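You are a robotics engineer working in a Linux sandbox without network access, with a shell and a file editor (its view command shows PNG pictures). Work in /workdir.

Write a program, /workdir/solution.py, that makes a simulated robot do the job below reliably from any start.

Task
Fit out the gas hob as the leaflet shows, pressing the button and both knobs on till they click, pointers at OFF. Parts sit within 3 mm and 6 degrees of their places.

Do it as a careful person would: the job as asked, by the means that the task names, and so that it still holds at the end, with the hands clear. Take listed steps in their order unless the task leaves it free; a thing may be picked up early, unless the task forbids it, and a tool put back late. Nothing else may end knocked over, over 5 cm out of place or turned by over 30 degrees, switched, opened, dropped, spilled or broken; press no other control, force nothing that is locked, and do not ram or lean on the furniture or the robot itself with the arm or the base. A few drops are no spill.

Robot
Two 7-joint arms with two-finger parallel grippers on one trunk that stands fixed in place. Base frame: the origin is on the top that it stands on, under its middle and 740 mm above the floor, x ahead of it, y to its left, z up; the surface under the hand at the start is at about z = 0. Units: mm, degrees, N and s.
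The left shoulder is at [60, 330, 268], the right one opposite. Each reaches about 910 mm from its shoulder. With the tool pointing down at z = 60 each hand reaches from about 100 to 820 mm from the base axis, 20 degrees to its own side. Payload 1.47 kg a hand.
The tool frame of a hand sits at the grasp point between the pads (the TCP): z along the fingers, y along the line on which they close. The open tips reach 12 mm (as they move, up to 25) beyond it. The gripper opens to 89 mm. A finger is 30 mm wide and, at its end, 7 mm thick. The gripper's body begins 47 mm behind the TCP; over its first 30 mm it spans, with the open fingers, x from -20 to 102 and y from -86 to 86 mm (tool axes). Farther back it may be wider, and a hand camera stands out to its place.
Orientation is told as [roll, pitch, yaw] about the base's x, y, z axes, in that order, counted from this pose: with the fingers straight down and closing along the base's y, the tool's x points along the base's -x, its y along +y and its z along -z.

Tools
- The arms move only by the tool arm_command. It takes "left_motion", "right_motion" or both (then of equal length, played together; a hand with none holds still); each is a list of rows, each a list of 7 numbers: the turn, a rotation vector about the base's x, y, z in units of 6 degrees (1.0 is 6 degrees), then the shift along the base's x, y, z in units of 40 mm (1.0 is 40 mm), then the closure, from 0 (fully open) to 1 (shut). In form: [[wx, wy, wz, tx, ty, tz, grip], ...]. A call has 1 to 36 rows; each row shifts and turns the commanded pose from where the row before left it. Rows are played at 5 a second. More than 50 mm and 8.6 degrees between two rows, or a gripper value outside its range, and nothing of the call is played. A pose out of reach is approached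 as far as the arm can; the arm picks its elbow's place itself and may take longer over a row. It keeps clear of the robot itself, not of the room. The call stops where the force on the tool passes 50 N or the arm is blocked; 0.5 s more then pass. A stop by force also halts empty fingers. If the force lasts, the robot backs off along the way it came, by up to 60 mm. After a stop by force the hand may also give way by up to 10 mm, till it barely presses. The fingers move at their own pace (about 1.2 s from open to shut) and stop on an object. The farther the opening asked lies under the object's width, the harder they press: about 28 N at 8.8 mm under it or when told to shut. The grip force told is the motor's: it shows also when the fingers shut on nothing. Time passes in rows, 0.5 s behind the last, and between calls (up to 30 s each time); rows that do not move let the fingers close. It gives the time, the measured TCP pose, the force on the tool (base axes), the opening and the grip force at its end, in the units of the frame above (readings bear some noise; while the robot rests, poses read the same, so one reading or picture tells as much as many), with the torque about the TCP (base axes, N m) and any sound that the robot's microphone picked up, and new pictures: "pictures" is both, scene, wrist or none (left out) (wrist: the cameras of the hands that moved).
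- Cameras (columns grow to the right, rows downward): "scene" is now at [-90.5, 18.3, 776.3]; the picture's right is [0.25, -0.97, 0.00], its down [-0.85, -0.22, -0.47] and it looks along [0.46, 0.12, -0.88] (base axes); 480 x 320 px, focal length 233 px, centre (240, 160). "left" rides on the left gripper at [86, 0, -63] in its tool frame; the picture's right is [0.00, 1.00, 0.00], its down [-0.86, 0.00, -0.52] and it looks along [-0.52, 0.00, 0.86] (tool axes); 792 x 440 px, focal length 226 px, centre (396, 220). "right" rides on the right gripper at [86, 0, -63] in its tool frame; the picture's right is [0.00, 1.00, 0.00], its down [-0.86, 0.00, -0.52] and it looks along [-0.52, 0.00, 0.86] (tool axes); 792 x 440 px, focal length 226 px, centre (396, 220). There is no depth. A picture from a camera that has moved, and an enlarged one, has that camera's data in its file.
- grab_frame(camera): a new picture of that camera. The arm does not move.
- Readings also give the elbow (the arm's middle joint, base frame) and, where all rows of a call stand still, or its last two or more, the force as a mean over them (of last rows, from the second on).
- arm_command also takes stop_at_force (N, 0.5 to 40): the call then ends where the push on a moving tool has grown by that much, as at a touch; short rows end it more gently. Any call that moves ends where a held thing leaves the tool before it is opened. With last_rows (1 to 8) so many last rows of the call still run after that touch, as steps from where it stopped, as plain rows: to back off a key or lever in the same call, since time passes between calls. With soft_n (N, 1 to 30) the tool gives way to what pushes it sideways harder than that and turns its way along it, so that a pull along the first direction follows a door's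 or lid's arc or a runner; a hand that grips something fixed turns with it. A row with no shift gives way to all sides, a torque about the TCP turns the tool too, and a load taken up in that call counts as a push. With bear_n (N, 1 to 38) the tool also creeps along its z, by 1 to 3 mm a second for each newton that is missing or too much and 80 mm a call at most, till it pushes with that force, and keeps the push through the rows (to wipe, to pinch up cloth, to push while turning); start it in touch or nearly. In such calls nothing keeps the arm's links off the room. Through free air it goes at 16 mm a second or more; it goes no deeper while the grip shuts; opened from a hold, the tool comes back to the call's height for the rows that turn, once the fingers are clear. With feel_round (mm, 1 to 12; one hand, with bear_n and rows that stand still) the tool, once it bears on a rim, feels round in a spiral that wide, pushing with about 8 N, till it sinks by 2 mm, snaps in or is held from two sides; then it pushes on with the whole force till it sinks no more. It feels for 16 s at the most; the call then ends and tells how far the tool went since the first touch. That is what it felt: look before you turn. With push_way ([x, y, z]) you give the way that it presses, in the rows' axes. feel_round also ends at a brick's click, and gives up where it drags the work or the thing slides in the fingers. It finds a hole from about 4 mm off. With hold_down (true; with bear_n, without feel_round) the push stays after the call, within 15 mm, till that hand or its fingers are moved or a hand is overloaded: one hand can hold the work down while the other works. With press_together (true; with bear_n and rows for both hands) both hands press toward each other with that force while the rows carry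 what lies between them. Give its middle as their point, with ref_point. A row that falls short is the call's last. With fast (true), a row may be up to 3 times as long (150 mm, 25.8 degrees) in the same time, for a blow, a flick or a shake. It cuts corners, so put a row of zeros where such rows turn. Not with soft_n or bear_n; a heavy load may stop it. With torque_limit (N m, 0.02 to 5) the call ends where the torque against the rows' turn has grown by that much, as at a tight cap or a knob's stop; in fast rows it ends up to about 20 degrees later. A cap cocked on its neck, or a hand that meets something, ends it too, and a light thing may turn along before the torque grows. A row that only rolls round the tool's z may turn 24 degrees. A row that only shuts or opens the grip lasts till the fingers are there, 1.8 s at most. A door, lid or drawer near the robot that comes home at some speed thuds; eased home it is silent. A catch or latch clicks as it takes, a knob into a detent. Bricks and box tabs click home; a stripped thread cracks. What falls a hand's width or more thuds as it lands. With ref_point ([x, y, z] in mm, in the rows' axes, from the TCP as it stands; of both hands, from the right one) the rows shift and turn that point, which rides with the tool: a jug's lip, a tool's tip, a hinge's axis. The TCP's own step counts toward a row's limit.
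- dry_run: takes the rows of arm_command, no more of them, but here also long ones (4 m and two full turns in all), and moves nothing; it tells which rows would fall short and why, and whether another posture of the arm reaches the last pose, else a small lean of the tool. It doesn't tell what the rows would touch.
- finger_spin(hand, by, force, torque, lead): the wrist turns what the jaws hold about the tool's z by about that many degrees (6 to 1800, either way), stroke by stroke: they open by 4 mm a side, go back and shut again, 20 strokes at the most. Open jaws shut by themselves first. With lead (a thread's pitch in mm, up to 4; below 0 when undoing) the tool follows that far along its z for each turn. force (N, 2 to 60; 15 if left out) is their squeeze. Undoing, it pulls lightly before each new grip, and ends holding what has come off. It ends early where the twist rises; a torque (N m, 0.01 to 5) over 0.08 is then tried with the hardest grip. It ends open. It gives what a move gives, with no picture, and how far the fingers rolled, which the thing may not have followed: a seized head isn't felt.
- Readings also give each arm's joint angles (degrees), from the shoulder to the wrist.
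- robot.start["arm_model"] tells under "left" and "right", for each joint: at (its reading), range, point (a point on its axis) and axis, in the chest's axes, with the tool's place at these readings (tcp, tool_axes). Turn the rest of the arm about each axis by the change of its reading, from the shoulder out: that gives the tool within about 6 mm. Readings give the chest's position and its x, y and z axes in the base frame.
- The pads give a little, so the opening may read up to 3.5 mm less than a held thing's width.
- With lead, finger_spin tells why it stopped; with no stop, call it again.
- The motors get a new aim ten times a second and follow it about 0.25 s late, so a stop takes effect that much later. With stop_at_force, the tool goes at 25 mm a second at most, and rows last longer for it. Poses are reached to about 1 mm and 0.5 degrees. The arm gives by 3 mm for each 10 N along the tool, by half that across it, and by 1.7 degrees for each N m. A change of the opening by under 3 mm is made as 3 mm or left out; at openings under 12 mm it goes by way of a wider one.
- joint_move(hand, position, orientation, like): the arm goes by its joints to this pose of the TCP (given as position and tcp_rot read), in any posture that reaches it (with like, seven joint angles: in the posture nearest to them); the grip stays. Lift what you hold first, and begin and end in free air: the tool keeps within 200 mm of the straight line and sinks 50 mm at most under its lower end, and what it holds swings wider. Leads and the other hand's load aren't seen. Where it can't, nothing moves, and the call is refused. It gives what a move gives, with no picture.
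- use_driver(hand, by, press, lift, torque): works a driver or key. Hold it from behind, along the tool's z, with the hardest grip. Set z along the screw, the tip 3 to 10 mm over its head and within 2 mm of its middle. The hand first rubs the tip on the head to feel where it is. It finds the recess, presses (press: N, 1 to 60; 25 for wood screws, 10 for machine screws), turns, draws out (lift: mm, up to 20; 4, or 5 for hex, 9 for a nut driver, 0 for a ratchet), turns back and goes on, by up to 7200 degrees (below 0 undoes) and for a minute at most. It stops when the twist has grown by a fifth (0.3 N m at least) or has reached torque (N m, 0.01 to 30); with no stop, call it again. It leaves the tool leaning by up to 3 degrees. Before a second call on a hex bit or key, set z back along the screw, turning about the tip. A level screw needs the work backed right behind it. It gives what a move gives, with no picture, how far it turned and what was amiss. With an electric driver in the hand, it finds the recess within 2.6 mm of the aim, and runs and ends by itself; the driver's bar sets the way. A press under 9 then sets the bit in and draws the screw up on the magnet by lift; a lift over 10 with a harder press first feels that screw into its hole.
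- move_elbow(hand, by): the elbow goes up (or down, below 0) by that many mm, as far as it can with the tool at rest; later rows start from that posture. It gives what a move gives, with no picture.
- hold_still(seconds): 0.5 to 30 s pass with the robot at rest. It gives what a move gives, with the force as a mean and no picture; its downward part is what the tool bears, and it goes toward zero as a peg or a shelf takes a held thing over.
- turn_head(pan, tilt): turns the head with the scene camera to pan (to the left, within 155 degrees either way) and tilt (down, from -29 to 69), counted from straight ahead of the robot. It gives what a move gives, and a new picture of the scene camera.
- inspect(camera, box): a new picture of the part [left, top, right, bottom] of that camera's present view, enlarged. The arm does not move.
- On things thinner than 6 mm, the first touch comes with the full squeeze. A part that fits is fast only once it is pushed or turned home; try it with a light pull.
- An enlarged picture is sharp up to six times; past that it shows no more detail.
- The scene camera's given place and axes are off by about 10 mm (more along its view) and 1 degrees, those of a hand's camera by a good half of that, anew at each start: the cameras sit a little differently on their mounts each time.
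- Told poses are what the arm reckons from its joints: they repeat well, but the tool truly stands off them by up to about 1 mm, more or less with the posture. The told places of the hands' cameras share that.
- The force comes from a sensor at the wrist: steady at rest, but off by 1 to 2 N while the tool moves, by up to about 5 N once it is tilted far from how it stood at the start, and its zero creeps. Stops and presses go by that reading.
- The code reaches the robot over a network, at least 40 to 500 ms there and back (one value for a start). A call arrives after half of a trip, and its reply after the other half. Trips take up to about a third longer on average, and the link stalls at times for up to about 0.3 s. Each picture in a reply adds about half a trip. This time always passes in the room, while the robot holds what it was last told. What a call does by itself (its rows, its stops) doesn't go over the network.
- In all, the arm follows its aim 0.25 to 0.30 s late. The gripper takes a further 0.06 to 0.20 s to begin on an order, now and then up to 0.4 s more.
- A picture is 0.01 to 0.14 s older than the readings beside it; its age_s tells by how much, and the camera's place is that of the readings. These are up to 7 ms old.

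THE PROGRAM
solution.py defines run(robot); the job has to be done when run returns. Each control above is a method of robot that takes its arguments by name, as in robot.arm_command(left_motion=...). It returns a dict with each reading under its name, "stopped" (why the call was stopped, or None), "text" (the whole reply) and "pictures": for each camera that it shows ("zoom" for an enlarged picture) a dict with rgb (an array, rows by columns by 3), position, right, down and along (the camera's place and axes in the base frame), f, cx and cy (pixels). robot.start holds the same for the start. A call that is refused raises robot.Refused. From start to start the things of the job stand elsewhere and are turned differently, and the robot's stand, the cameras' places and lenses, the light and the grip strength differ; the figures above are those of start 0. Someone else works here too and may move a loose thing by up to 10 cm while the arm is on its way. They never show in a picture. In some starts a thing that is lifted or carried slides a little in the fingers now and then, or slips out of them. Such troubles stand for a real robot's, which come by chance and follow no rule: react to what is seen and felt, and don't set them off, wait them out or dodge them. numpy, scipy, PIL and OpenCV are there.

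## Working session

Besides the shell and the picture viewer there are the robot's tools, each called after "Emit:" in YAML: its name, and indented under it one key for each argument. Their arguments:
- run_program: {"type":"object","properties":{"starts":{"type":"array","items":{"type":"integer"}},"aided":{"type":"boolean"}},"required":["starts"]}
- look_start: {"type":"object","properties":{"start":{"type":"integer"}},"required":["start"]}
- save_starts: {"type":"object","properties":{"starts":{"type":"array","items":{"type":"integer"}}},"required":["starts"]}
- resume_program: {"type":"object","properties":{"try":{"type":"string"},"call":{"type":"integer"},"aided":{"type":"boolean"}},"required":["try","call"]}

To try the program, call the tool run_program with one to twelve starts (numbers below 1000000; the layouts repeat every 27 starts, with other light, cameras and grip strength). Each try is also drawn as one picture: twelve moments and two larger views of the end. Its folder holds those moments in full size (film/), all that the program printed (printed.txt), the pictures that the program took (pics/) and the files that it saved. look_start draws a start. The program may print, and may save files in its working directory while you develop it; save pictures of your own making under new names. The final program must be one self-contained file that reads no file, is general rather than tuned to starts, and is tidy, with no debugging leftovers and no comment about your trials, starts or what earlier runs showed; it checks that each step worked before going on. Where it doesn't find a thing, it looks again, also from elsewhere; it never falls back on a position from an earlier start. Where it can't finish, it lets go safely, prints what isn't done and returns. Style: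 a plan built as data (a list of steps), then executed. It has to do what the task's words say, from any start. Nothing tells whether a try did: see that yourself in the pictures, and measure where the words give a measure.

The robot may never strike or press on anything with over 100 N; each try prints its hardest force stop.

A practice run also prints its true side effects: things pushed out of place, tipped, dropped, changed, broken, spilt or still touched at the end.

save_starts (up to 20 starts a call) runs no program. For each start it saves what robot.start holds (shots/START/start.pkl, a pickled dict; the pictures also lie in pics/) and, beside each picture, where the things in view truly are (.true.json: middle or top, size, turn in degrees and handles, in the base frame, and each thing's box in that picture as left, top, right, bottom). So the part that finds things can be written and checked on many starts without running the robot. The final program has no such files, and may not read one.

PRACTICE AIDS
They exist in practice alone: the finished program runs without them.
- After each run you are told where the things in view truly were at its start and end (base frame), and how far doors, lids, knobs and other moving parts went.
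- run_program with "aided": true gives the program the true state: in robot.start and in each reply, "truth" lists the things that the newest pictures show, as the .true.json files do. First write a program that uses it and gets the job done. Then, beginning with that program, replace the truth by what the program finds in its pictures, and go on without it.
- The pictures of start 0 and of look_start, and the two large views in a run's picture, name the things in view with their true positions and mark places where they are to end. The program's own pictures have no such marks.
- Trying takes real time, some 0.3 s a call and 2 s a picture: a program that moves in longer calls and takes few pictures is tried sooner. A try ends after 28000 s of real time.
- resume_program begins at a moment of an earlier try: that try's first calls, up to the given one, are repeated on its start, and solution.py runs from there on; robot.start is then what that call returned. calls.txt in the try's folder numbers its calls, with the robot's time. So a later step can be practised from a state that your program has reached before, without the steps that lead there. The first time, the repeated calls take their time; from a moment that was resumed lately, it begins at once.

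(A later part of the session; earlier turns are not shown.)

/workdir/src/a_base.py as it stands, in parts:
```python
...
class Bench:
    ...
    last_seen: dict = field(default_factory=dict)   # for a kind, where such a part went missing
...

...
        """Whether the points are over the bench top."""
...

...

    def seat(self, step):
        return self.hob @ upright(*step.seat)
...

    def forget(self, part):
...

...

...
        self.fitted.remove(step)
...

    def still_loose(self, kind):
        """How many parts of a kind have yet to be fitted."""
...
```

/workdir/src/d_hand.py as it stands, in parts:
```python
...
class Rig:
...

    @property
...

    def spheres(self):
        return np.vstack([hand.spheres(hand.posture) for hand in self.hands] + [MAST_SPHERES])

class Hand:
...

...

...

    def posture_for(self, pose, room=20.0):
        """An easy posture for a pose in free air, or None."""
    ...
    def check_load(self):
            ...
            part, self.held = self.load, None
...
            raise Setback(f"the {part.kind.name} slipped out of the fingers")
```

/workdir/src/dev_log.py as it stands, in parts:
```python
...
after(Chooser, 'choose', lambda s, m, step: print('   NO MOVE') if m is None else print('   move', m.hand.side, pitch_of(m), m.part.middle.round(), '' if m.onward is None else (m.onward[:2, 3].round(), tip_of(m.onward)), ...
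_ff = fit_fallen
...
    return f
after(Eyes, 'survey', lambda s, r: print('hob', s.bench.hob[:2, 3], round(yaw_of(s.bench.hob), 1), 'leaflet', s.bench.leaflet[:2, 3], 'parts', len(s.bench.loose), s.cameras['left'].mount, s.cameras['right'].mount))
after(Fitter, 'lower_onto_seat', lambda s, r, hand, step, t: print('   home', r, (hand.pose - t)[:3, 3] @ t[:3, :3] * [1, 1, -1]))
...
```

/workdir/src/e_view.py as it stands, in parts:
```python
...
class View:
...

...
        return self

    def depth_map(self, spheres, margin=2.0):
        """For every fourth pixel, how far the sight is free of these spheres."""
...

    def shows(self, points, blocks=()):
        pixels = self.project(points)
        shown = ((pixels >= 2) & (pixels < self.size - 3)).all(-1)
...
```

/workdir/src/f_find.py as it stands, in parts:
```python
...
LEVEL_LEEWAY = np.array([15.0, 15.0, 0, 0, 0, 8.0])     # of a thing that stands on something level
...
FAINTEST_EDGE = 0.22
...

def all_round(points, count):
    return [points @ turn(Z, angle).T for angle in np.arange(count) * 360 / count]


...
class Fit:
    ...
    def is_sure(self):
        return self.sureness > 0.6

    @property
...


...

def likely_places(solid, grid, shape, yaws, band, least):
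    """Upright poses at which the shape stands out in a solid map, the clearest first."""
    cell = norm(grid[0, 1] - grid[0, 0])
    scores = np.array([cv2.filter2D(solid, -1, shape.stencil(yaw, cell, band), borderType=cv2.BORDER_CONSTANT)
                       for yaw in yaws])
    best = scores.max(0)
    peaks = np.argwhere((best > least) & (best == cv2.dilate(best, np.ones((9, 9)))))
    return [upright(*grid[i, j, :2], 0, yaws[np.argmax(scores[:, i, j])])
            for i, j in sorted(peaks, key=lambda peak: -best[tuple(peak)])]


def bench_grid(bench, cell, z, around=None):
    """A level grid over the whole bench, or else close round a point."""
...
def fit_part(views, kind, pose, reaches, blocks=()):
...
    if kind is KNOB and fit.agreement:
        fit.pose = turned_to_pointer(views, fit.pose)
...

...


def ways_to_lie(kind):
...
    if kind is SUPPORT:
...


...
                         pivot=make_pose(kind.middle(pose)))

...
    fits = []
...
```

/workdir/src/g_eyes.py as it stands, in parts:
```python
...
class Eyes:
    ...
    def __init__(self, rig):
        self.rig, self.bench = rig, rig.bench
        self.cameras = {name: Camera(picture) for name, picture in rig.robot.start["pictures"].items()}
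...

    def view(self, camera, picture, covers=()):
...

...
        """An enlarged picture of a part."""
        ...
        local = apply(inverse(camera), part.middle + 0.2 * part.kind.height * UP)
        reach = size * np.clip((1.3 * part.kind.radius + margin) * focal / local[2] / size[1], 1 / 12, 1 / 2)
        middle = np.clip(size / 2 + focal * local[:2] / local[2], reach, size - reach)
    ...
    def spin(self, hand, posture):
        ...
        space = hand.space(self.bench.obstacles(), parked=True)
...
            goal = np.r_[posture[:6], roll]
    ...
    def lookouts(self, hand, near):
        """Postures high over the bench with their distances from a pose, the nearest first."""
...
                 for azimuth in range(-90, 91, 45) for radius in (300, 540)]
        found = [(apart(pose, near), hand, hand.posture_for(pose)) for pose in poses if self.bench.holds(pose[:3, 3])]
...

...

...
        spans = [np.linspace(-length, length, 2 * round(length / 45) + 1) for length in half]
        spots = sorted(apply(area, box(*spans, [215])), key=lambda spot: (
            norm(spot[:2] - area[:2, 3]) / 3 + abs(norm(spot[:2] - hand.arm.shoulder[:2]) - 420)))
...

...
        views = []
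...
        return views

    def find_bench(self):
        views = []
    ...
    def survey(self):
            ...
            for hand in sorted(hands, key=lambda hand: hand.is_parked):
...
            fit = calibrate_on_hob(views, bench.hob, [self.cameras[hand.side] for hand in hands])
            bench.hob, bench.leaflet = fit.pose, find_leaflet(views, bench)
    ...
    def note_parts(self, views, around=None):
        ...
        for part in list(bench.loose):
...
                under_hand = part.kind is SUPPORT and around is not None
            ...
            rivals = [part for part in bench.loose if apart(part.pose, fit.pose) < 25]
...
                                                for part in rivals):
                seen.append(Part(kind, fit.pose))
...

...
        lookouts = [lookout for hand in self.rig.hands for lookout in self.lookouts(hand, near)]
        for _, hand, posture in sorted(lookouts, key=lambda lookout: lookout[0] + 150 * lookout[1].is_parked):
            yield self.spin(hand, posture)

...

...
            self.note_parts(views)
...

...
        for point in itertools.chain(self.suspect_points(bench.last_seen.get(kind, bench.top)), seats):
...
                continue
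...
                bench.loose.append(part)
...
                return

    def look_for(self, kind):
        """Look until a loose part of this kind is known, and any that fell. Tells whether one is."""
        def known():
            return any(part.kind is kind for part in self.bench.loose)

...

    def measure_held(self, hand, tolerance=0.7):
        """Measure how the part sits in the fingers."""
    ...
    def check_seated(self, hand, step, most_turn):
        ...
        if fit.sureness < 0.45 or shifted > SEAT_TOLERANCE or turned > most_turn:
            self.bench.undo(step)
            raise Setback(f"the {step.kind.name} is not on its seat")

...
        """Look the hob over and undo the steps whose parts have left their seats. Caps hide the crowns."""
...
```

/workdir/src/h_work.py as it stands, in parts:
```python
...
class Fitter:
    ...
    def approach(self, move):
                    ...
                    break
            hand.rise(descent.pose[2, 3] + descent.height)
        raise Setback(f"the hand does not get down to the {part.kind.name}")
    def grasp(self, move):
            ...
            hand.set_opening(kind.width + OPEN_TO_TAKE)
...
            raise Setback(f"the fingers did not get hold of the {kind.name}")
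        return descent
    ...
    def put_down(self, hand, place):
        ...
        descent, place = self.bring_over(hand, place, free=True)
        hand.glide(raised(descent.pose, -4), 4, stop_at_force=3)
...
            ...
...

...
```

```bash
cd /workdir && W=170 ./anom.sh runs/028_* | grep -v "pic [0-9]* 1 [^;]* tilt 0 \|, 0, "
```

```text
#### runs/028_start0
   flip 90 ('left', 57, array([255., 508.,  30.]))
   flip 180 None
   flip 90 ('left', 57, array([ 173., -108.,   23.]))
   flip 180 ('left', -33, array([ 178., -117.,   20.]))
SETBACK the small burner crown is no longer where it was
   flip 90 ('left', 57, array([321., 652.,  30.]))
   flip 180 ('left', 48, array([325., 659.,  16.]))
   fallen pic 37 1 [323. 662.  30.] tilt 90 1.00;
      truth [([323.0, 662.0, 30.0], 90, 150.0)]
   fallen pic 39 1 [323. 662.  30.] tilt 90 1.00;
      truth [([323.0, 662.0, 30.0], 90, 150.0)]
   flip 90 ('left', 57, array([ 138., -149.,   23.]))
   flip 180 ('left', -33, array([ 144., -153.,   16.]))
   fallen pic 47 1 [ 145. -156.   23.] tilt 90 0.88; [ 150. -158.   23.] tilt 90 1.00;
      truth [([144.0, -156.0, 23.0], 90, 61.0)]
   fallen pic 49 1 [ 145. -157.   23.] tilt 90 0.82; [ 150. -159.   22.] tilt 96 0.90;
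      truth [([144.0, -156.0, 23.0], 90, 61.0)]
   flip 90 ('left', 57, array([147., 572.,  18.]))
   flip 180 None
   flip 90 ('left', 57, array([ 244., -215.,   11.]))
   fallen pic 57 1 [ 235. -216.   14.] tilt 4 0.85;
   fallen pic 59 1 [ 235. -216.   12.] tilt 2 0.83;
   flip 180 ('left', 57, array([ 252., -219.,   18.]))
SETBACK the spark button is no longer where it was
END call 227
   fallen pic 66 4
   fallen pic 70 4
   fallen pic 73 3 [ 547. -225.   10.] tilt 180 0.58;
   fallen pic 76 3 [ 115. -330.   23.] tilt 90 0.64; [306. 163.  60.] tilt 167 0.51; [ 115. -329.   23.] tilt 88 0.51;
   NO MOVE
   fallen pic 79 3 [552. 606.  10.] tilt 180 0.70; [472. 449.  52.] tilt 0 0.59;
   NO MOVE
   fallen pic 83 4
   fallen pic 87 4
   fallen pic 90 3 [ 87. 416.  65.] tilt 90 0.53; [282.  18.  52.] tilt 180 0.52;
   fallen pic 93 3 [144. 287.  65.] tilt 90 0.58;
   fallen pic 96 3
   fallen pic 99 3
   fallen pic 102 3 [310. 162.  52.] tilt 180 0.59; [301. 179.  57.] tilt 0 0.50;
   fallen pic 105 3 [504. 485.  10.] tilt 180 0.54;
   fallen pic 108 3 [305. 163.  60.] tilt 167 0.50;
   fallen pic 111 3 [307. 164.  55.] tilt 168 0.61; [ 195. 1005.   10.] tilt 180 0.52;
   move left 45 [307. 164.  55.] (array([ 288., -122.]), 90)  TILT 168
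   fallen pic 113 1 [309. 162.  64.] tilt 170 0.54;
   fallen pic 115 1 [309. 162.  64.] tilt 170 0.65;
   344 676.0 arm_command left [322.1, 152.8, 78.6] [12.8, 65.0, -18.6] w 0.0 stopped in row 1 (left hand): the held thing left the tool; the commanded pose is now the mea
small crown on its cup: the fingers did not get hold of the small burner crown
   move left 47 [309. 162.  64.] (array([ 288., -122.]), 90)  TILT 170
   fallen pic 117 1 [312. 168.  64.] tilt 170 0.65;
   fallen pic 119 1 [312. 168.  64.] tilt 170 0.59;
small crown on its cup: the fingers did not get hold of the small burner crown
   move left 47 [312. 168.  64.] (array([ 288., -122.]), 90)  TILT 170
   fallen pic 121 1 [312. 173.  63.] tilt 168 0.59;
   fallen pic 123 1
small crown on its cup: the small burner crown is no longer where it was
   fallen pic 127 4 [ 537. -348.    9.] tilt 174 0.53;
   fallen pic 131 4 [462. 646.  10.] tilt 180 0.60;
   NO MOVE
   fallen pic 135 4
   fallen pic 139 4 [464. 645.  10.] tilt 180 0.62; [326. 640.  10.] tilt 180 0.52;
   fallen pic 142 3 [ 40. 378.  23.] tilt 90 0.68; [ 320. -568.   10.] tilt 180 0.60; [ 87. 417.  65.] tilt 90 0.51;
   NO MOVE
   fallen pic 146 4 [567. 539.  10.] tilt 180 0.69; [545. 537.  10.] tilt 0 0.58;
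   NO MOVE
no small burner crown is in sight and in reach
Not done: small crown on its cup; large crown on its cup; small cap on its crown; large cap on its crown; pan support over the small burner; pan support over the large bu
real s 1075 cpu 215
#### runs/028_start3
   flip 90 ('left', 57, array([157., 563.,  30.]))
   flip 180 None
   flip 90 ('left', 57, array([ 152., -156.,   23.]))
   flip 180 ('right', -33, array([ 341., -367.,   20.]))
   fallen pic 30 1 [ 155. -168.   23.] tilt 90 0.62;
      truth [([156.0, -167.0, 23.0], 90, 29.0)]
   fallen pic 32 1 [ 156. -168.   23.] tilt 90 0.61; [ 160. -176.   23.] tilt 90 0.60;
      truth [([156.0, -167.0, 23.0], 90, 29.0)]
   flip 90 ('right', 57, array([102., 145.,  30.]))
   139 281.2 joint_move right [142.0, 156.9, 177.7] [-44.5, -6.8, -79.2] w 29.6 heard: thud stopped (right hand): the held thing left the tool; the commanded pose is now 
SETBACK the large burner cap slipped out of the fingers
   flip 90 ('right', 57, array([ 303., -469.,   23.]))
   flip 180 ('right', -33, array([ 310., -473.,   16.]))
SETBACK the small burner cap is no longer where it was
   flip 90 None
   flip 90 ('right', 57, array([ 294., -186.,   11.]))
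   fallen pic 47 1 [ 239. -201.   14.] tilt 3 0.77;
   fallen pic 49 1 [ 239. -201.   14.] tilt 3 0.87;
   flip 180 None
END call 188
   fallen pic 57 1 [ 339. -368.    7.] tilt 180 0.88; [ 339. -369.    8.] tilt 71 0.51;
      truth [([341.0, -366.0, 10.0], 180, 0.0)]
small crown on its cup: the small burner crown needs another grip
   move right 57 [ 339. -368.    7.] (array([ 351., -367.]), 90)  TILT 180
   fallen pic 59 1 [ 341. -367.    7.] tilt 180 0.91;
      truth [([341.0, -366.0, 10.0], 180, 0.0)]
   fallen pic 61 1 [ 341. -366.    7.] tilt 180 0.87;
      truth [([341.0, -366.0, 10.0], 180, 0.0)]
   move right -33 [ 341. -367.   23.] (array([ 341., -367.]), 0)  TILT 90
small crown on its cup: the small burner crown is no longer where it was
   fallen pic 66 4 [325.  65.  52.] tilt 180 0.54; [160. -82.  52.] tilt 180 0.52;
   fallen pic 70 4
   fallen pic 73 3 [325.  62.  52.] tilt 180 0.56; [329.  51.  59.] tilt 6 0.52;
   fallen pic 76 3 [325.  61.  52.] tilt 180 0.59;
   fallen pic 79 3 [325.  61.  55.] tilt 174 0.55; [150. -66.  53.] tilt 5 0.50;
   fallen pic 82 3 [327.  60.  58.] tilt 170 0.60;
   move right 47 [327.  60.  58.] (array([114., 140.]), 90)  TILT 170
   fallen pic 84 1 [324.  62.  68.] tilt 176 0.52;
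   fallen pic 86 1
small crown on its cup: the small burner crown is no longer where it was
   fallen pic 90 4
   fallen pic 94 4
   fallen pic 97 3
   fallen pic 100 3 [326.  61.  57.] tilt 169 0.65;
   fallen pic 103 3 [ 115. -332.   23.] tilt 90 0.60;
   NO MOVE
   fallen pic 106 3
   fallen pic 110 4
   fallen pic 113 3 [314.  58.  65.] tilt 90 0.62; [175. 581.  10.] tilt 180 0.52; [327.  62.  53.] tilt 170 0.50;
   fallen pic 116 3 [325.  61.  52.] tilt 176 0.53; [ 343. -365.   23.] tilt 90 0.50;
   fallen pic 119 3 [326.  62.  52.] tilt 180 0.59;
   fallen pic 122 3 [327.  61.  56.] tilt 168 0.64; [561. 490.  10.] tilt 180 0.52; [326.  62.  50.] tilt 10 0.52;
   move right 45 [327.  61.  56.] (array([114., 140.]), 90)  TILT 168
   fallen pic 124 1 [324.  62.  68.] tilt 175 0.53;
   fallen pic 126 1
small crown on its cup: the small burner crown is no longer where it was
   fallen pic 130 4
   fallen pic 134 4
   fallen pic 137 3
   fallen pic 140 3 [327.  60.  58.] tilt 169 0.60; [327.  61.  51.] tilt 10 0.53;
   fallen pic 143 3
   fallen pic 146 3 [572. 489.  10.] tilt 175 0.72; [561. 479.  10.] tilt 0 0.62; [326.  61.  53.] tilt 171 0.51;
   NO MOVE
   fallen pic 146 0
   fallen pic 150 4
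   fallen pic 153 3 [139. 285.  65.] tilt 90 0.56;
   fallen pic 156 3 [ 552. -329.   11.] tilt 171 0.66;
   move right 48 [ 552. -329.   11.] (array([ 597., -392.]), 90)  TILT 171
small crown on its cup: the small burner crown is no longer where it was
   fallen pic 161 4 [108. -30.  10.] tilt 173 0.54;
   fallen pic 165 4
   fallen pic 168 3 [325.  62.  52.] tilt 180 0.59;
   fallen pic 171 3 [325.  62.  52.] tilt 180 0.54; [330.  52.  58.] tilt 5 0.54;
   fallen pic 174 3 [326.  62.  52.] tilt 180 0.57;
   fallen pic 177 3 [326.  61.  58.] tilt 168 0.67; [326.  62.  51.] tilt 11 0.52; [561. 491.  10.] tilt 180 0.51;
   fallen pic 180 3
   fallen pic 183 3
   fallen pic 186 3
   fallen pic 189 3 [576. 487.  10.] tilt 180 0.65; [327.  61.  54.] tilt 171 0.54; [564. 477.  10.] tilt 0 0.52;
   fallen pic 192 3
   fallen pic 195 3 [173. 582.  10.] tilt 180 0.69; [328.  62.  53.] tilt 169 0.55;
   move left 57 [173. 582.  10.] (array([167., 580.]), 90)  TILT 180
small crown on its cup: the small burner crown is no longer where it was
   fallen pic 200 4 [532. 236.  52.] tilt 180 0.51;
   fallen pic 204 4
   fallen pic 207 3 [ 560. -319.   10.] tilt 172 0.55;
   fallen pic 210 3 [200. 229.  65.] tilt 90 0.56;
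   fallen pic 213 3 [ 552. -332.    9.] tilt 170 0.64; [ 548. -312.    9.] tilt 10 0.60; [ 457. -361.   11.] tilt 172 0.53;
   fallen pic 216 3
   fallen pic 219 3 [ 555. -306.   10.] tilt 180 0.71; [ 550. -293.   10.] tilt 0 0.53;
   NO MOVE
   fallen pic 223 4 [151. -51.  52.] tilt 180 0.52;
   fallen pic 227 4
   fallen pic 230 3 [325.  62.  52.] tilt 180 0.57;
   fallen pic 233 3
   fallen pic 236 3 [325.  62.  52.] tilt 180 0.59;
   fallen pic 239 3 [326.  61.  57.] tilt 169 0.66; [326.  62.  50.] tilt 12 0.52;
   fallen pic 242 3 [ 115. -332.   23.] tilt 87 0.67;
   fallen pic 245 3 [326.  61.  52.] tilt 180 0.57; [434. 540.  11.] tilt 171 0.54;
   fallen pic 248 3
   fallen pic 251 3
   fallen pic 254 3 [157. 578.  23.] tilt 90 0.58; [319. 243.  52.] tilt 180 0.52;
   fallen pic 257 3 [ 554. -304.   10.] tilt 180 0.73; [ 549. -291.   10.] tilt 0 0.58; [327.  62.  52.] tilt 180 0.51;
   NO MOVE
   fallen pic 261 4 [152. -49.  52.] tilt 180 0.52;
   fallen pic 265 4
   fallen pic 268 3 [325.  62.  52.] tilt 180 0.58;
   fallen pic 271 3
   fallen pic 274 3 [324.  61.  52.] tilt 175 0.55; [313. 229.  50.] tilt 172 0.52; [ 343. -370.   23.] tilt 90 0.50;
   fallen pic 277 3 [327.  61.  56.] tilt 172 0.52;
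   fallen pic 280 3
   fallen pic 283 3 [326.  62.  52.] tilt 180 0.53; [436. 543.  11.] tilt 171 0.51;
   fallen pic 286 3 [134. -21.  52.] tilt 180 0.65;
   move left 57 [134. -21.  52.] (array([ 162., -173.]), 90)  TILT 180
small crown on its cup: the small burner crown is no longer where it was
   fallen pic 291 4
   fallen pic 295 4
   fallen pic 298 3 [314.  59.  65.] tilt 90 0.64; [172. 584.  10.] tilt 174 0.55; [329.  62.  52.] tilt 170 0.52;
   fallen pic 301 3 [ 115. -332.   23.] tilt 87 0.64;
   fallen pic 304 3 [576. 486.   9.] tilt 172 0.59; [326.  61.  54.] tilt 172 0.57; [523. 457.  10.] tilt 180 0.50;
   fallen pic 307 3
   fallen pic 310 3 [326.  61.  57.] tilt 169 0.70; [326.  62.  50.] tilt 12 0.52;
   fallen pic 313 3 [ 554. -306.   10.] tilt 180 0.73; [ 549. -293.   10.] tilt 0 0.58;
   fallen pic 316 3
   fallen pic 319 3 [330.  51.  59.] tilt 5 0.54; [325.  61.  52.] tilt 175 0.53; [314. 229.  50.] tilt 171 0.52;
   fallen pic 322 3 [ 561. -320.    9.] tilt 172 0.61; [330.  60.  53.] tilt 175 0.52;
   move right 49 [ 561. -320.    9.] (array([ 597., -392.]), 90)  TILT 172
small crown on its cup: the small burner crown is no longer where it was
   fallen pic 327 4 [162. -69.  52.] tilt 180 0.63; [105. -27.  10.] tilt 180 0.51;
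   move left 57 [162. -69.  52.] (array([ 162., -173.]), 90)  TILT 180
small crown on its cup: the small burner crown is no longer where it was
   fallen pic 332 4
   fallen pic 336 4
   fallen pic 339 3 [314.  59.  65.] tilt 90 0.66; [327.  62.  53.] tilt 170 0.54;
   fallen pic 342 3
   fallen pic 345 3 [574. 478.  10.] tilt 175 0.66; [561. 469.  10.] tilt 0 0.53; [561. 473.  11.] tilt 5 0.52;
   fallen pic 348 3 [327.  61.  58.] tilt 171 0.56;
   fallen pic 351 3
   fallen pic 354 3 [ 556. -305.   10.] tilt 180 0.71; [ 550. -291.   10.] tilt 0 0.60;
   NO MOVE
   fallen pic 358 4 [151. -47.  52.] tilt 180 0.58; [475. 473.  10.] tilt 180 0.58;
   fallen pic 362 4
   fallen pic 365 3 [324.  62.  54.] tilt 175 0.62; [327.  59.  49.] tilt 5 0.51;
   move right 52 [324.  62.  54.] (array([114., 140.]), 90)  TILT 175
   fallen pic 367 1
small crown on its cup: the small burner crown is no longer where it was
   fallen pic 371 4
   fallen pic 375 4
   fallen pic 378 3 [135. -21.  52.] tilt 180 0.56; [148. -22.  64.] tilt 79 0.54;
   fallen pic 381 3 [327.  61.  57.] tilt 170 0.61; [326.  62.  50.] tilt 11 0.51;
   fallen pic 384 3 [ 114. -333.   23.] tilt 90 0.65;
   fallen pic 387 3 [575. 487.  10.] tilt 180 0.65; [327.  61.  53.] tilt 171 0.51;
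   fallen pic 390 3
   fallen pic 393 3 [324.  61.  52.] tilt 176 0.53;
   fallen pic 396 3 [328.  62.  53.] tilt 170 0.51;
   fallen pic 399 3 [ 554. -305.   10.] tilt 180 0.67; [ 549. -291.   10.] tilt 0 0.57;
   fallen pic 402 3 [324.  63.  53.] tilt 174 0.60; [411. 532.  10.] tilt 173 0.50;
   fallen pic 405 3 [156. 579.  23.] tilt 90 0.69; [ 539. -300.   10.] tilt 180 0.51;
   move left 57 [156. 579.  23.] (array([162., 571.]), 0)  TILT 90
   fallen pic 407 1
small crown on its cup: the small burner crown is no longer where it was
   fallen pic 411 4 [533. 214.  52.] tilt 176 0.54;
   fallen pic 415 4
   fallen pic 418 3
   fallen pic 421 3 [ 559. -319.   10.] tilt 173 0.62; [329.  62.  54.] tilt 175 0.51;
   fallen pic 424 3
   fallen pic 427 3 [ 554. -305.   10.] tilt 180 0.71; [ 549. -291.   10.] tilt 0 0.57;
   fallen pic 430 3 [ 552. -331.   10.] tilt 171 0.65;
   fallen pic 433 3
   fallen pic 436 3 [319. 243.  52.] tilt 180 0.58;
   fallen pic 439 3 [173. 584.  10.] tilt 180 0.62; [ 527. -197.   11.] tilt 171 0.53;
   fallen pic 442 3
   fallen pic 445 3
   fallen pic 448 3 [573. 485.  10.] tilt 175 0.73; [561. 475.  10.] tilt 0 0.57;
   NO MOVE
   fallen pic 448 0
   fallen pic 452 4
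   fallen pic 455 3 [156. 579.  23.] tilt 90 0.65; [320. 241.  52.] tilt 180 0.57;
   fallen pic 458 3 [ 553. -334.    9.] tilt 171 0.64; [ 443. -370.    8.] tilt 171 0.53;
   fallen pic 461 3 [ 555. -305.   10.] tilt 180 0.73; [ 549. -291.   10.] tilt 0 0.58;
   fallen pic 464 3
   fallen pic 467 3 [ 561. -318.   10.] tilt 173 0.58;
   fallen pic 470 3
   fallen pic 473 3 [327.  61.  57.] tilt 169 0.58;
   fallen pic 476 3 [311. 251.  65.] tilt 90 0.51;
   fallen pic 479 3
   fallen pic 482 3 [572. 487.  10.] tilt 175 0.80; [562. 478.   9.] tilt 6 0.63; [327.  63.  54.] tilt 168 0.50;
   NO MOVE
   fallen pic 482 0
   fallen pic 486 4
   fallen pic 489 3
   fallen pic 492 3 [ 553. -329.   10.] tilt 170 0.64;
   fallen pic 495 3 [ 554. -304.   10.] tilt 180 0.69; [ 549. -290.   10.] tilt 0 0.52;
   fallen pic 498 3 [135. -20.  52.] tilt 180 0.65; [140. -21.  65.] tilt 90 0.52;
   fallen pic 501 3 [ 561. -320.    9.] tilt 172 0.58;
   fallen pic 504 3 [ 117. -329.   23.] tilt 90 0.51;
   fallen pic 507 3 [326.  61.  57.] tilt 169 0.62; [326.  62.  51.] tilt 13 0.53;
   fallen pic 510 3
   fallen pic 513 3
   fallen pic 516 3 [326.  61.  54.] tilt 171 0.56; [562. 477.   9.] tilt 5 0.52;
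   fallen pic 519 3
   fallen pic 522 3 [323.  65.  51.] tilt 173 0.73; [327.  59.  49.] tilt 6 0.57;
   move right 50 [323.  65.  51.] (array([114., 140.]), 90)  TILT 173
   fallen pic 524 1 [325.  64.  67.] tilt 177 0.50;
   fallen pic 526 1 [325.  65.  63.] tilt 170 0.55;
small crown on its cup: the fingers did not get hold of the small burner crown
   move right 47 [325.  65.  63.] (array([114., 140.]), 90)  TILT 170
   fallen pic 528 1 [327.  67.  63.] tilt 170 0.51;
   fallen pic 530 1 [327.  67.  63.] tilt 170 0.51;
small crown on its cup: the fingers did not get hold of the small burner crown
   move right 47 [327.  67.  63.] (array([114., 140.]), 90)  TILT 170
   fallen pic 532 1 [327.  67.  63.] tilt 170 0.56;
   fallen pic 534 1 [326.  67.  63.] tilt 170 0.60;
small crown on its cup: the fingers did not get hold of the small burner crown
   move right 47 [326.  67.  63.] (array([114., 140.]), 90)  TILT 170
   fallen pic 536 1 [328.  66.  61.] tilt 165 0.54;
   fallen pic 538 1 [327.  66.  61.] tilt 165 0.53;
   1648 4246.3 arm_command right [310.2, 74.3, 97.9] [-8.2, 71.3, 145.8] w 32.0 stopped in row 3 (right hand): the held thing left the tool; the commanded pose is now the
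small crown on its cup: the small burner crown slipped out of the fingers
   fallen pic 542 4
   fallen pic 546 4
   fallen pic 549 3
   fallen pic 552 3 [329.  64.  56.] tilt 168 0.65; [330.  64.  50.] tilt 11 0.55; [330.  64.  51.] tilt 12 0.55;
   fallen pic 555 3 [ 115. -332.   23.] tilt 90 0.75;
   NO MOVE
   fallen pic 558 3
   fallen pic 562 4
   fallen pic 565 3
   fallen pic 568 3 [430. 534.  10.] tilt 180 0.84; [429. 516.  10.] tilt 0 0.71; [478. 458.  10.] tilt 180 0.62;
   NO MOVE
   fallen pic 568 0
   fallen pic 572 4
   fallen pic 575 3 [ 561. -319.    9.] tilt 172 0.57;
   fallen pic 578 3 [ 553. -331.    9.] tilt 171 0.68; [ 38. 377.  23.] tilt 90 0.62;
   NO MOVE
no small burner crown is in sight and in reach
Not done: small crown on its cup; large crown on its cup; small cap on its crown; large cap on its crown; pan support over the small burner; pan support over the large bu
real s 5217 cpu 1115
```

```bash
cd /workdir && cp -r src src_v2 && cat > x.py <<'EOF'
from ed import *
f='f_find.py'
between(f,'''
    def tracing(self''','''

def all_round''','')
between(f,'def edge_map(','def bench_grid','''def likely_places(solid, grid, shape, yaws, band, least):
    """Upright poses at which the shape stands out in a solid map, the clearest first."""
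    cell = norm(grid[0, 1] - grid[0, 0])
    scores = np.array([cv2.filter2D(solid, -1, shape.stencil(yaw, cell, band), borderType=cv2.BORDER_CONSTANT)
                       for yaw in yaws])
    best = scores.max(0)
    peaks = np.argwhere((best > least) & (best == cv2.dilate(best, np.ones((9, 9)))))
    return [upright(*grid[i, j, :2], 0, yaws[np.argmax(scores[:, i, j])])
            for i, j in sorted(peaks, key=lambda peak: -best[tuple(peak)])]


''')
between(f,'def ways_to_lie(',None,'''def find_strays(views, bench, floor):
    """Points on the bench or on the hob's plate at which the pictures show a thing that is not known."""
    grid = bench_grid(bench, 4, floor + 14)
    strange = cv2.blur(solid_map(views, grid, bench, bench.screens()), (3, 3)) > 0.1
    strange &= bench.holds(grid, margin=30) & (bench.floor(grid) == floor)
    for part in bench.loose + bench.seated():
        strange &= part.block.sideways(grid) > 10
    middles = cv2.connectedComponentsWithStats(cv2.dilate(strange.astype(np.uint8), np.ones((3, 3))))[3]
    return [grid[round(i), round(j)] for j, i in middles[1:]]


def ways_to_lie(kind):
    """The tips and yaws with which a fallen part may come to rest."""
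    if kind is SUPPORT:
        return [(UPRIGHT, yaw) for yaw in range(0, 90, 10)]
    return [(UPRIGHT, 0), (UPSIDE_DOWN, 0)] + [(ON_ITS_SIDE, yaw) for yaw in range(0, 360, 30)]


def fit_fallen(views, bench, kind, point):
    """The likeliest fit of a part that lies near a point: any way up, and level or leaning on something."""
    def fitted(pose, reaches, leeway):
        return fit_shape(views, shape_of(kind, tip_of(pose)), pose, leeway, reaches, bench.hob_blocks(),
                         pivot=make_pose(kind.middle(pose)))

    spots = point + np.vstack([[0, 0, 0], ring(8 + 0.3 * kind.radius, 0, 6)])
    guesses = [kind.lying(*spot[:2], *way, bench.floor(spot)) for spot in spots for way in ways_to_lie(kind)]
    fits = []
    for rough in sorted((fitted(guess, (16, 8, 4), FLOATING_LEEWAY) for guess in guesses),
                        key=lambda fit: -fit.merit)[:12]:
        part = Part(kind, rough.pose)
        fits.append(fitted(raised(part.pose, bench.floor(part.middle) - part.lowest), (4, 2, 1.5), LEVEL_LEEWAY))
        leaning = fitted(part.pose, (12, 8, 5, 3, 1.5), LEANING_LEEWAY)
        fits.append(replace(leaning, agreement=leaning.agreement - 0.1))
    best = max(fits, key=lambda fit: fit.merit)
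    return replace(best, pose=turned_to_pointer(views, best.pose)) if kind is KNOB else best


''')
sub(f,'''LEANING_LEEWAY = np.array([15.0, 15.0, 6.0, 12.0, 12.0, 8.0])''','''FLOATING_LEEWAY = LEVEL_LEEWAY + [0, 0, 8, 0, 0, 0]
LEANING_LEEWAY = LEVEL_LEEWAY + [0, 0, 8, 12, 12, 0]''')
sub(f,'''        return self.sureness > 0.6
''','''        return self.sureness > 0.6

    @property
    def merit(self):
        """Of two fits to the same outline, the one that also explains markings is the better."""
        return self.sureness + 2 * min(self.markings, 0.12) * self.agreement
''')
sub(f,'''    fit = fit_shape(views, shape_of(kind, tip_of(pose)), pose, leeway, reaches, blocks,
                    pivot=make_pose(kind.middle(pose)))
    if kind is KNOB and fit.agreement and tip_of(fit.pose) == UPRIGHT:''','''    fit = fit_shape(views, shape_of(kind), pose, LEVEL_LEEWAY, reaches, blocks)
    if kind is KNOB and fit.agreement:''')
sub(f,'''blocks=(), leeway=LEVEL_LEEWAY):
    """Fits a part that lies at about that pose."""''','''blocks=()):
    """Fits a part that stands at about that pose."""''')
a='a_base.py'
between(a,'    fallen: set','    def seat(','''    fallen: set = field(default_factory=set)        # the kinds of which a missing part may lie any way up

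    def holds(self, points, margin=0.0):
        """Whether the points are over the bench top."""
        return (np.abs(apply(inverse(self.top), points)[..., :2]) < self.top_half - margin).all(-1)

    def floor(self, points):
        """The height of the bench top or of the hob's plate under the points."""
        return PLATE_Z * (self.hob_blocks()[0].sideways(points) < 0)

''')
sub(a,'''    def undo(self, step, pose=None):
        """The step's part counts as loose again: at that pose, or else to be looked for."""
        self.fitted.remove(step)
        self.note_fall(step.kind, self.seat(step))
        if pose is not None:
            self.loose.append(Part(step.kind, pose))
''','''    def undo(self, step):
        self.fitted.remove(step)
        self.note_fall(step.kind, self.seat(step))
''')
sub(a,'''    @property
    def block(self):''','''    @property
    def stands_on_bench(self):
        return self.pose[2, 2] > 0.999 and self.pose[2, 3] < 3

    @property
    def block(self):''')
sub('e_view.py','''    def depth_map(''','''    def compared_with(self, earlier):
        """Makes all that looks as in an earlier picture from the same place count as bare ground."""
        self.bench = np.clip(1.5 - 7 * np.abs(np.log(self.colours / earlier.colours)).max(-1), 0, 1)
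        return self

    def depth_map(''')
g='g_eyes.py'
sub(g,'''rig.robot.start["pictures"].items()}
''','''rig.robot.start["pictures"].items()}
        self.bare_hob = {}      # for each hand: postures over the hob, and what was seen from them at first
''')
sub(g,'def zoomed(self, hand, part):','def zoomed(self, hand, part, margin=14.0):')
sub(g,'(1.3 * part.kind.radius + 14)','(1.3 * part.kind.radius + margin)')
between(g,'    def close_views(','    def find_bench','''    def visits(self, hand, choices):
        """Takes the hand to one pose of each choice, the first that it can reach, and yields its posture."""
        for poses in choices:
            posture = next((posture for posture in map(hand.posture_for, poses) if posture is not None), None)
            if posture is not None and hand.try_travel(posture):
                yield posture

    def look_round(self, hand, area, half=(160, 50)):
        """Holds the camera close above an area, by default of the hob's size, looking four ways in turn."""
        spans = [np.linspace(-length, length, 2 * round(length / 45) + 1) for length in half]
        spots = sorted(apply(area, box(*spans, [215])), key=lambda spot: (
            norm(spot[:2] - area[:2, 3]) / 3 + abs(norm(spot[:2] - hand.arm.shoulder[:2]) - 420)))
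        return self.visits(hand, [[hand.plumb_at(spot, roll) @ upright(-70, 0) for spot in spots]
                                  for roll in hand.nearest_first(-135, -45, 45, 135)])

    def side_views(self, part):
        """Enlarged pictures of the place of a part, from three sides if the hands get there."""
        views = []
        for hand in sorted(self.rig.hands, key=lambda hand: hand.is_parked):
            choices = [[hand.plumb_at(part.middle + height * UP, roll + more) @ upright(back, 0)
                        for back in (0, 60, -60, 130) for height in (130, 190) for more in (0, 30, -30)]
                       for roll in hand.nearest_first(-110, 0, 110)]
            if len(views) < 2:
                views += [self.zoomed(hand, part, 40) for _ in self.visits(hand, choices)]
        return views

''')
sub(g,'''        for roll in (-120, 0, 120) if hand.posture[6] < 0 else (120, 0, -120):''','''        for roll in hand.nearest_first(-120, 0, 120):''')
sub(g,'''                views += self.close_views(hand, bench.hob)
''','''                self.bare_hob[hand] = [(posture, self.wide(hand)) for posture in self.look_round(hand, bench.hob)]
                views += [view for _, view in self.bare_hob[hand]]
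''')
sub(g,'''            if around is None or norm((part.middle - around)[:2]) < CLOSE_BY:''','''            if part.stands_on_bench and (around is None or norm((part.middle - around)[:2]) < CLOSE_BY):''')
sub(g,'''            if not any(part in seen or fit.in_sight < 0.85 for part in rivals):''','''            if kind not in bench.fallen and all(part.stands_on_bench and part not in seen and fit.in_sight > 0.85
                                                for part in rivals):''')
between(g,'    def search(','    def measure_held','''    def sweeps(self, near):
        """Pictures from one lookout after another, beginning near a pose."""
        lookouts = [lookout for hand in self.rig.hands for lookout in self.lookouts(hand, near)]
        for _, hand, posture in sorted(lookouts, key=lambda lookout: lookout[0] + 150 * lookout[1].is_parked):
            yield self.spin(hand, posture)

    def suspect_points(self, near):
        """Points at which a part may lie that was lost over a pose, as place after place is searched."""
        def strays(views, floor):
            return sorted(find_strays(views, self.bench, floor), key=lambda point: norm(point - near[:3, 3]))[:5]

        yield near[:3, 3]
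        hand = self.rig.working_hand
        yield from strays([self.wide(hand) for _ in self.look_round(hand, near, (120, 120))], 0)
        yield from strays([self.wide(hand).compared_with(earlier)
                           for posture, earlier in self.bare_hob[hand] if hand.try_travel(posture)], PLATE_Z)
        for views in self.sweeps(near):
            self.note_parts(views)
            yield from strays(views, 0)

    def find_fallen(self, kind):
        """Search for a part that may lie any way up, with a close look at each suspect point."""
        bench, examined = self.bench, []
        seats = [bench.seat(step)[:3, 3] for step in PLAN if step.kind is kind and step not in bench.fitted]
        for point in itertools.chain(self.suspect_points(upright(*bench.last_seen[kind][:2, 3])), seats):
            if any(norm((point - other)[:2]) < 15 for other in examined):
                continue
            examined.append(point)
            views = self.side_views(Part(kind, upright(*point[:2], bench.floor(point))))
            fit = fit_fallen(views, bench, kind, point)
            part = Part(kind, fit.pose)
            if fit.is_sure and all(norm(part.middle - other.middle) > 8 for other in bench.loose + bench.seated()):
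                bench.loose.append(part)
                bench.fallen.remove(kind)
                return

    def look_for(self, kind):
        """Look until a loose part of this kind is known, and any that fell. Tells whether one is."""
        def known():
            return any(part.kind is kind for part in self.bench.loose)

        if kind in self.bench.fallen:
            self.find_fallen(kind)
        elif not known():
            for views in self.sweeps(self.bench.last_seen.get(kind, self.bench.top)):
                self.note_parts(views)
                if known():
                    break
        return known()

    def measure_loose(self, hand, part):
        """Measure the part under the hand, and those round it. A fallen part has had its close look."""
        if part.stands_on_bench and part not in self.note_parts([self.wide(hand)], hand.pose[:3, 3]):
            self.bench.forget(part)
            raise Setback(f"the {part.kind.name} is no longer where it was")

''')
sub(g,'self.bench.undo(step, fit.pose if fit.is_sure else None)','self.bench.undo(step)')
sub(g,'''    def look_over(self, hand):''','''    def look_over(self):''')
sub(g,'''        views = self.close_views(hand, self.bench.hob)
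''','''        hand = self.rig.working_hand
        views = [self.wide(hand) for _ in self.look_round(hand, self.bench.hob)]
''')
d='d_hand.py'
sub(d,'''    def spheres(self):
        return np.vstack([hand''','''    @property
    def working_hand(self):
        return min(self.hands, key=lambda hand: hand.is_parked)

    def spheres(self):
        return np.vstack([hand''')
between(d,'    def round_shoulder(','    def posture_for','''    def plumb_at(self, point, roll=0.0):
        """A tool pose that points down; unless it is rolled, its camera is on the side away from the shoulder."""
        x, y = (point - self.arm.shoulder)[:2]
        return make_pose(point, turn(Z, math.degrees(math.atan2(y, x)) + 180 + roll) @ TOOL_DOWN)

    def nearest_first(self, *rolls):
        """Rising rolls of the wrist, begun from the end that it is nearer to."""
        return rolls if self.posture[6] < 0 else rolls[::-1]

''')
sub(g,'''        poses = [hand.round_shoulder(azimuth, radius, 400)
''','''        poses = [hand.plumb_at(apply(upright(*hand.arm.shoulder[:2], 400, azimuth), [radius, 0, 0]))
''')
h='h_work.py'
sub(h,'''            self.bench.fallen.add(kind)
            raise Setback(f"the fingers''','''            self.bench.doubt(move.part)
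            raise Setback(f"the fingers''')
sub(a,'''    def undo(self''','''    def doubt(self, part):
        """The part may lie otherwise than was thought."""
        self.forget(part)
        self.note_fall(part.kind, make_pose(part.middle))

    def undo(self''')
sub(h,'''        hand.glide(raised(descent.pose, -4), 4, stop_at_force=3)
        self.bench.loose.append(Part(kind, place))
        self.let_go(hand, kind.width, descent.pose[2, 3] + descent.height)
''','''        hand.glide(raised(descent.pose, -4), 4, stop_at_force=3)
        part = Part(kind, place)
        self.bench.loose.append(part)
        if not part.stands_on_bench or hand.load.lowest > 3:
            self.bench.doubt(part)
        self.let_go(hand, kind.width, descent.pose[2, 3] + descent.height)
''')
sub(h,'''        self.bench.fallen.add(part.kind)
        hand.rise(''','''        hand.rise(''')
sub(h,'''        self.bench.note_fall(part.kind, part.pose)
''','''        self.bench.doubt(part)
''')
sub(d,'self.rig.bench.note_fall(part.kind, part.pose)','self.rig.bench.doubt(part)')
sub(h,'''            self.bench.fallen.add(step.kind)
            for part in [part for part in self.bench.loose if part.kind is step.kind]:
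                self.bench.forget(part)
                self.bench.misses.append(part)
''','''            self.bench.fallen.add(step.kind)
            for part in [part for part in self.bench.loose if part.kind is step.kind]:
                self.bench.doubt(part)
''')
sub(g,"upright(*bench.last_seen[kind][:2, 3])), seats):","upright(*bench.last_seen.get(kind, bench.top)[:2, 3])), seats):")
sub(h,'self.eyes.look_over(min(self.rig.hands, key=lambda hand: hand.is_parked))','self.eyes.look_over()')
between(a,'    def forget(','    def still_loose','''    def forget(self, part):
        self.last_seen[part.kind], self.loose = upright(*part.middle[:2]), self.less(part).loose

    def doubt(self, part):
        """The part may have fallen, rolled or tipped over from there."""
        self.forget(part)
        self.fallen.add(part.kind)

    def undo(self, step):
        self.fitted.remove(step)
        self.doubt(Part(step.kind, self.seat(step)))

''')
sub(g,"upright(*bench.last_seen.get(kind, bench.top)[:2, 3])), seats):","bench.last_seen.get(kind, bench.top)), seats):")
between('dev_log.py',"_ff = fit_fallen","after(Eyes, 'survey'","""_ff = fit_fallen
def fit_fallen(views, bench, kind, point):
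    t0 = time.time(); f = _ff(views, bench, kind, point)
    T = [(t['centre'], t.get('tilt')) for t in LOG[-1]['truth'] or [] if 'centre' in t and t['name'].endswith(kind.name) and norm((t['centre'] - point)[:2]) < 70]
    print('   examined', point[:2].round(), 'pic', len(LOG) - 1, len(views), f'-> {kind.middle(f.pose).round()} tilt {tilt_of(f.pose):.0f} {f.sureness:.2f} {f.merit:.2f}', *T, f'{time.time() - t0:.0f}s')
    LOG[-1]['examined'] = (kind.name, point, len(views))
    return f
""")
EOF
python3 x.py; cat > src/dev_flip.py <<'EOF'


# ======== harness: upset each part once before it is fitted
def work_through(self, plan):
    self.eyes.find_bench(); self.eyes.survey(); bench = self.bench
    random = np.random.default_rng(int(bench.hob[0, 3]))
    for index, step in enumerate(plan):
        kind = step.kind; TAG[0] = 'upset ' + kind.name
        how = 'hob' if kind is SUPPORT else random.choice(['side', 'hob', 'toss', 'toss'] if index < 4 else ['side', 'toss'])
        print('== upset', kind.name, how, 'call', self.rig.n); print('UPSET', kind.name, how)
        try:
            self.eyes.look_for(kind); part = next(p for p in bench.loose if p.kind is kind)
            move = how != 'hob' and replace(self.chooser, bench=bench.less(part)).lay_ready(part, ON_ITS_SIDE) or self.chooser.choose(step)
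            self.take(move); hand = move.hand
            if how == 'side' and move.onward is not None: self.put_down(hand, move.onward)
            else:
                for _ in range(40):
                    spot = apply(bench.hob, [random.uniform(-170, 100), random.uniform(-80, 80), 110]) if how == 'hob' else np.r_[self.chooser.free_spots(part, [hand])[0], 45]
                    if how == 'hob' and kind is SUPPORT: spot = bench.seat(step)[:3, 3] + [*random.uniform(-45, 45, 2), 70]
                    pose = kind.lying(*spot[:2], 0 if how == 'hob' else random.uniform(125, 150), random.uniform(0, 360), spot[2] + 15 * (how != 'hob'))
                    goal = next((q for a in range(0, 360, 30) for q in [hand.posture_for(pose @ upright(0, 0, 0, a) @ hand.held.tool, 8)] if q is not None), None)
                    if goal is not None and hand.try_travel(goal): break
                else: raise Setback('no place to drop it')
                load = hand.load; hand.held = None; hand.set_opening(kind.width + 20); bench.doubt(load); self.clear_hands()
        except Setback as s:
            print('SETBACK', s); self.clear_hands()
        LIMIT[0] = self.rig.n + 260
        self.do(step)
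        LIMIT[0] = 1e9
Fitter.work_through = work_through
LIMIT = [1e9]
def limited(s, r, *a):
    if s.rig.n > LIMIT[0]: LIMIT[0] = 1e9; raise DeadEnd('HARNESS LIMIT')
after(Eyes, 'wide', limited)
EOF
python3 build.py log flip; python3 -c "import solution"; grep -n "note_fall\|misses\b\|close_views\|round_shoulder" solution.py
```

```text
1336:    def misses(self, pose, mount=None):
1402:    def misses(state):
1404:        return np.concatenate([match.misses(pose, mounts.get(match.view.camera)) for match in matches])
1411:        errors, step = misses(state), np.zeros(len(free))
1412:        slopes = np.stack([misses(state + 0.01 * nudge) - errors for nudge in np.eye(len(state))[free]], 1) / 0.01
```

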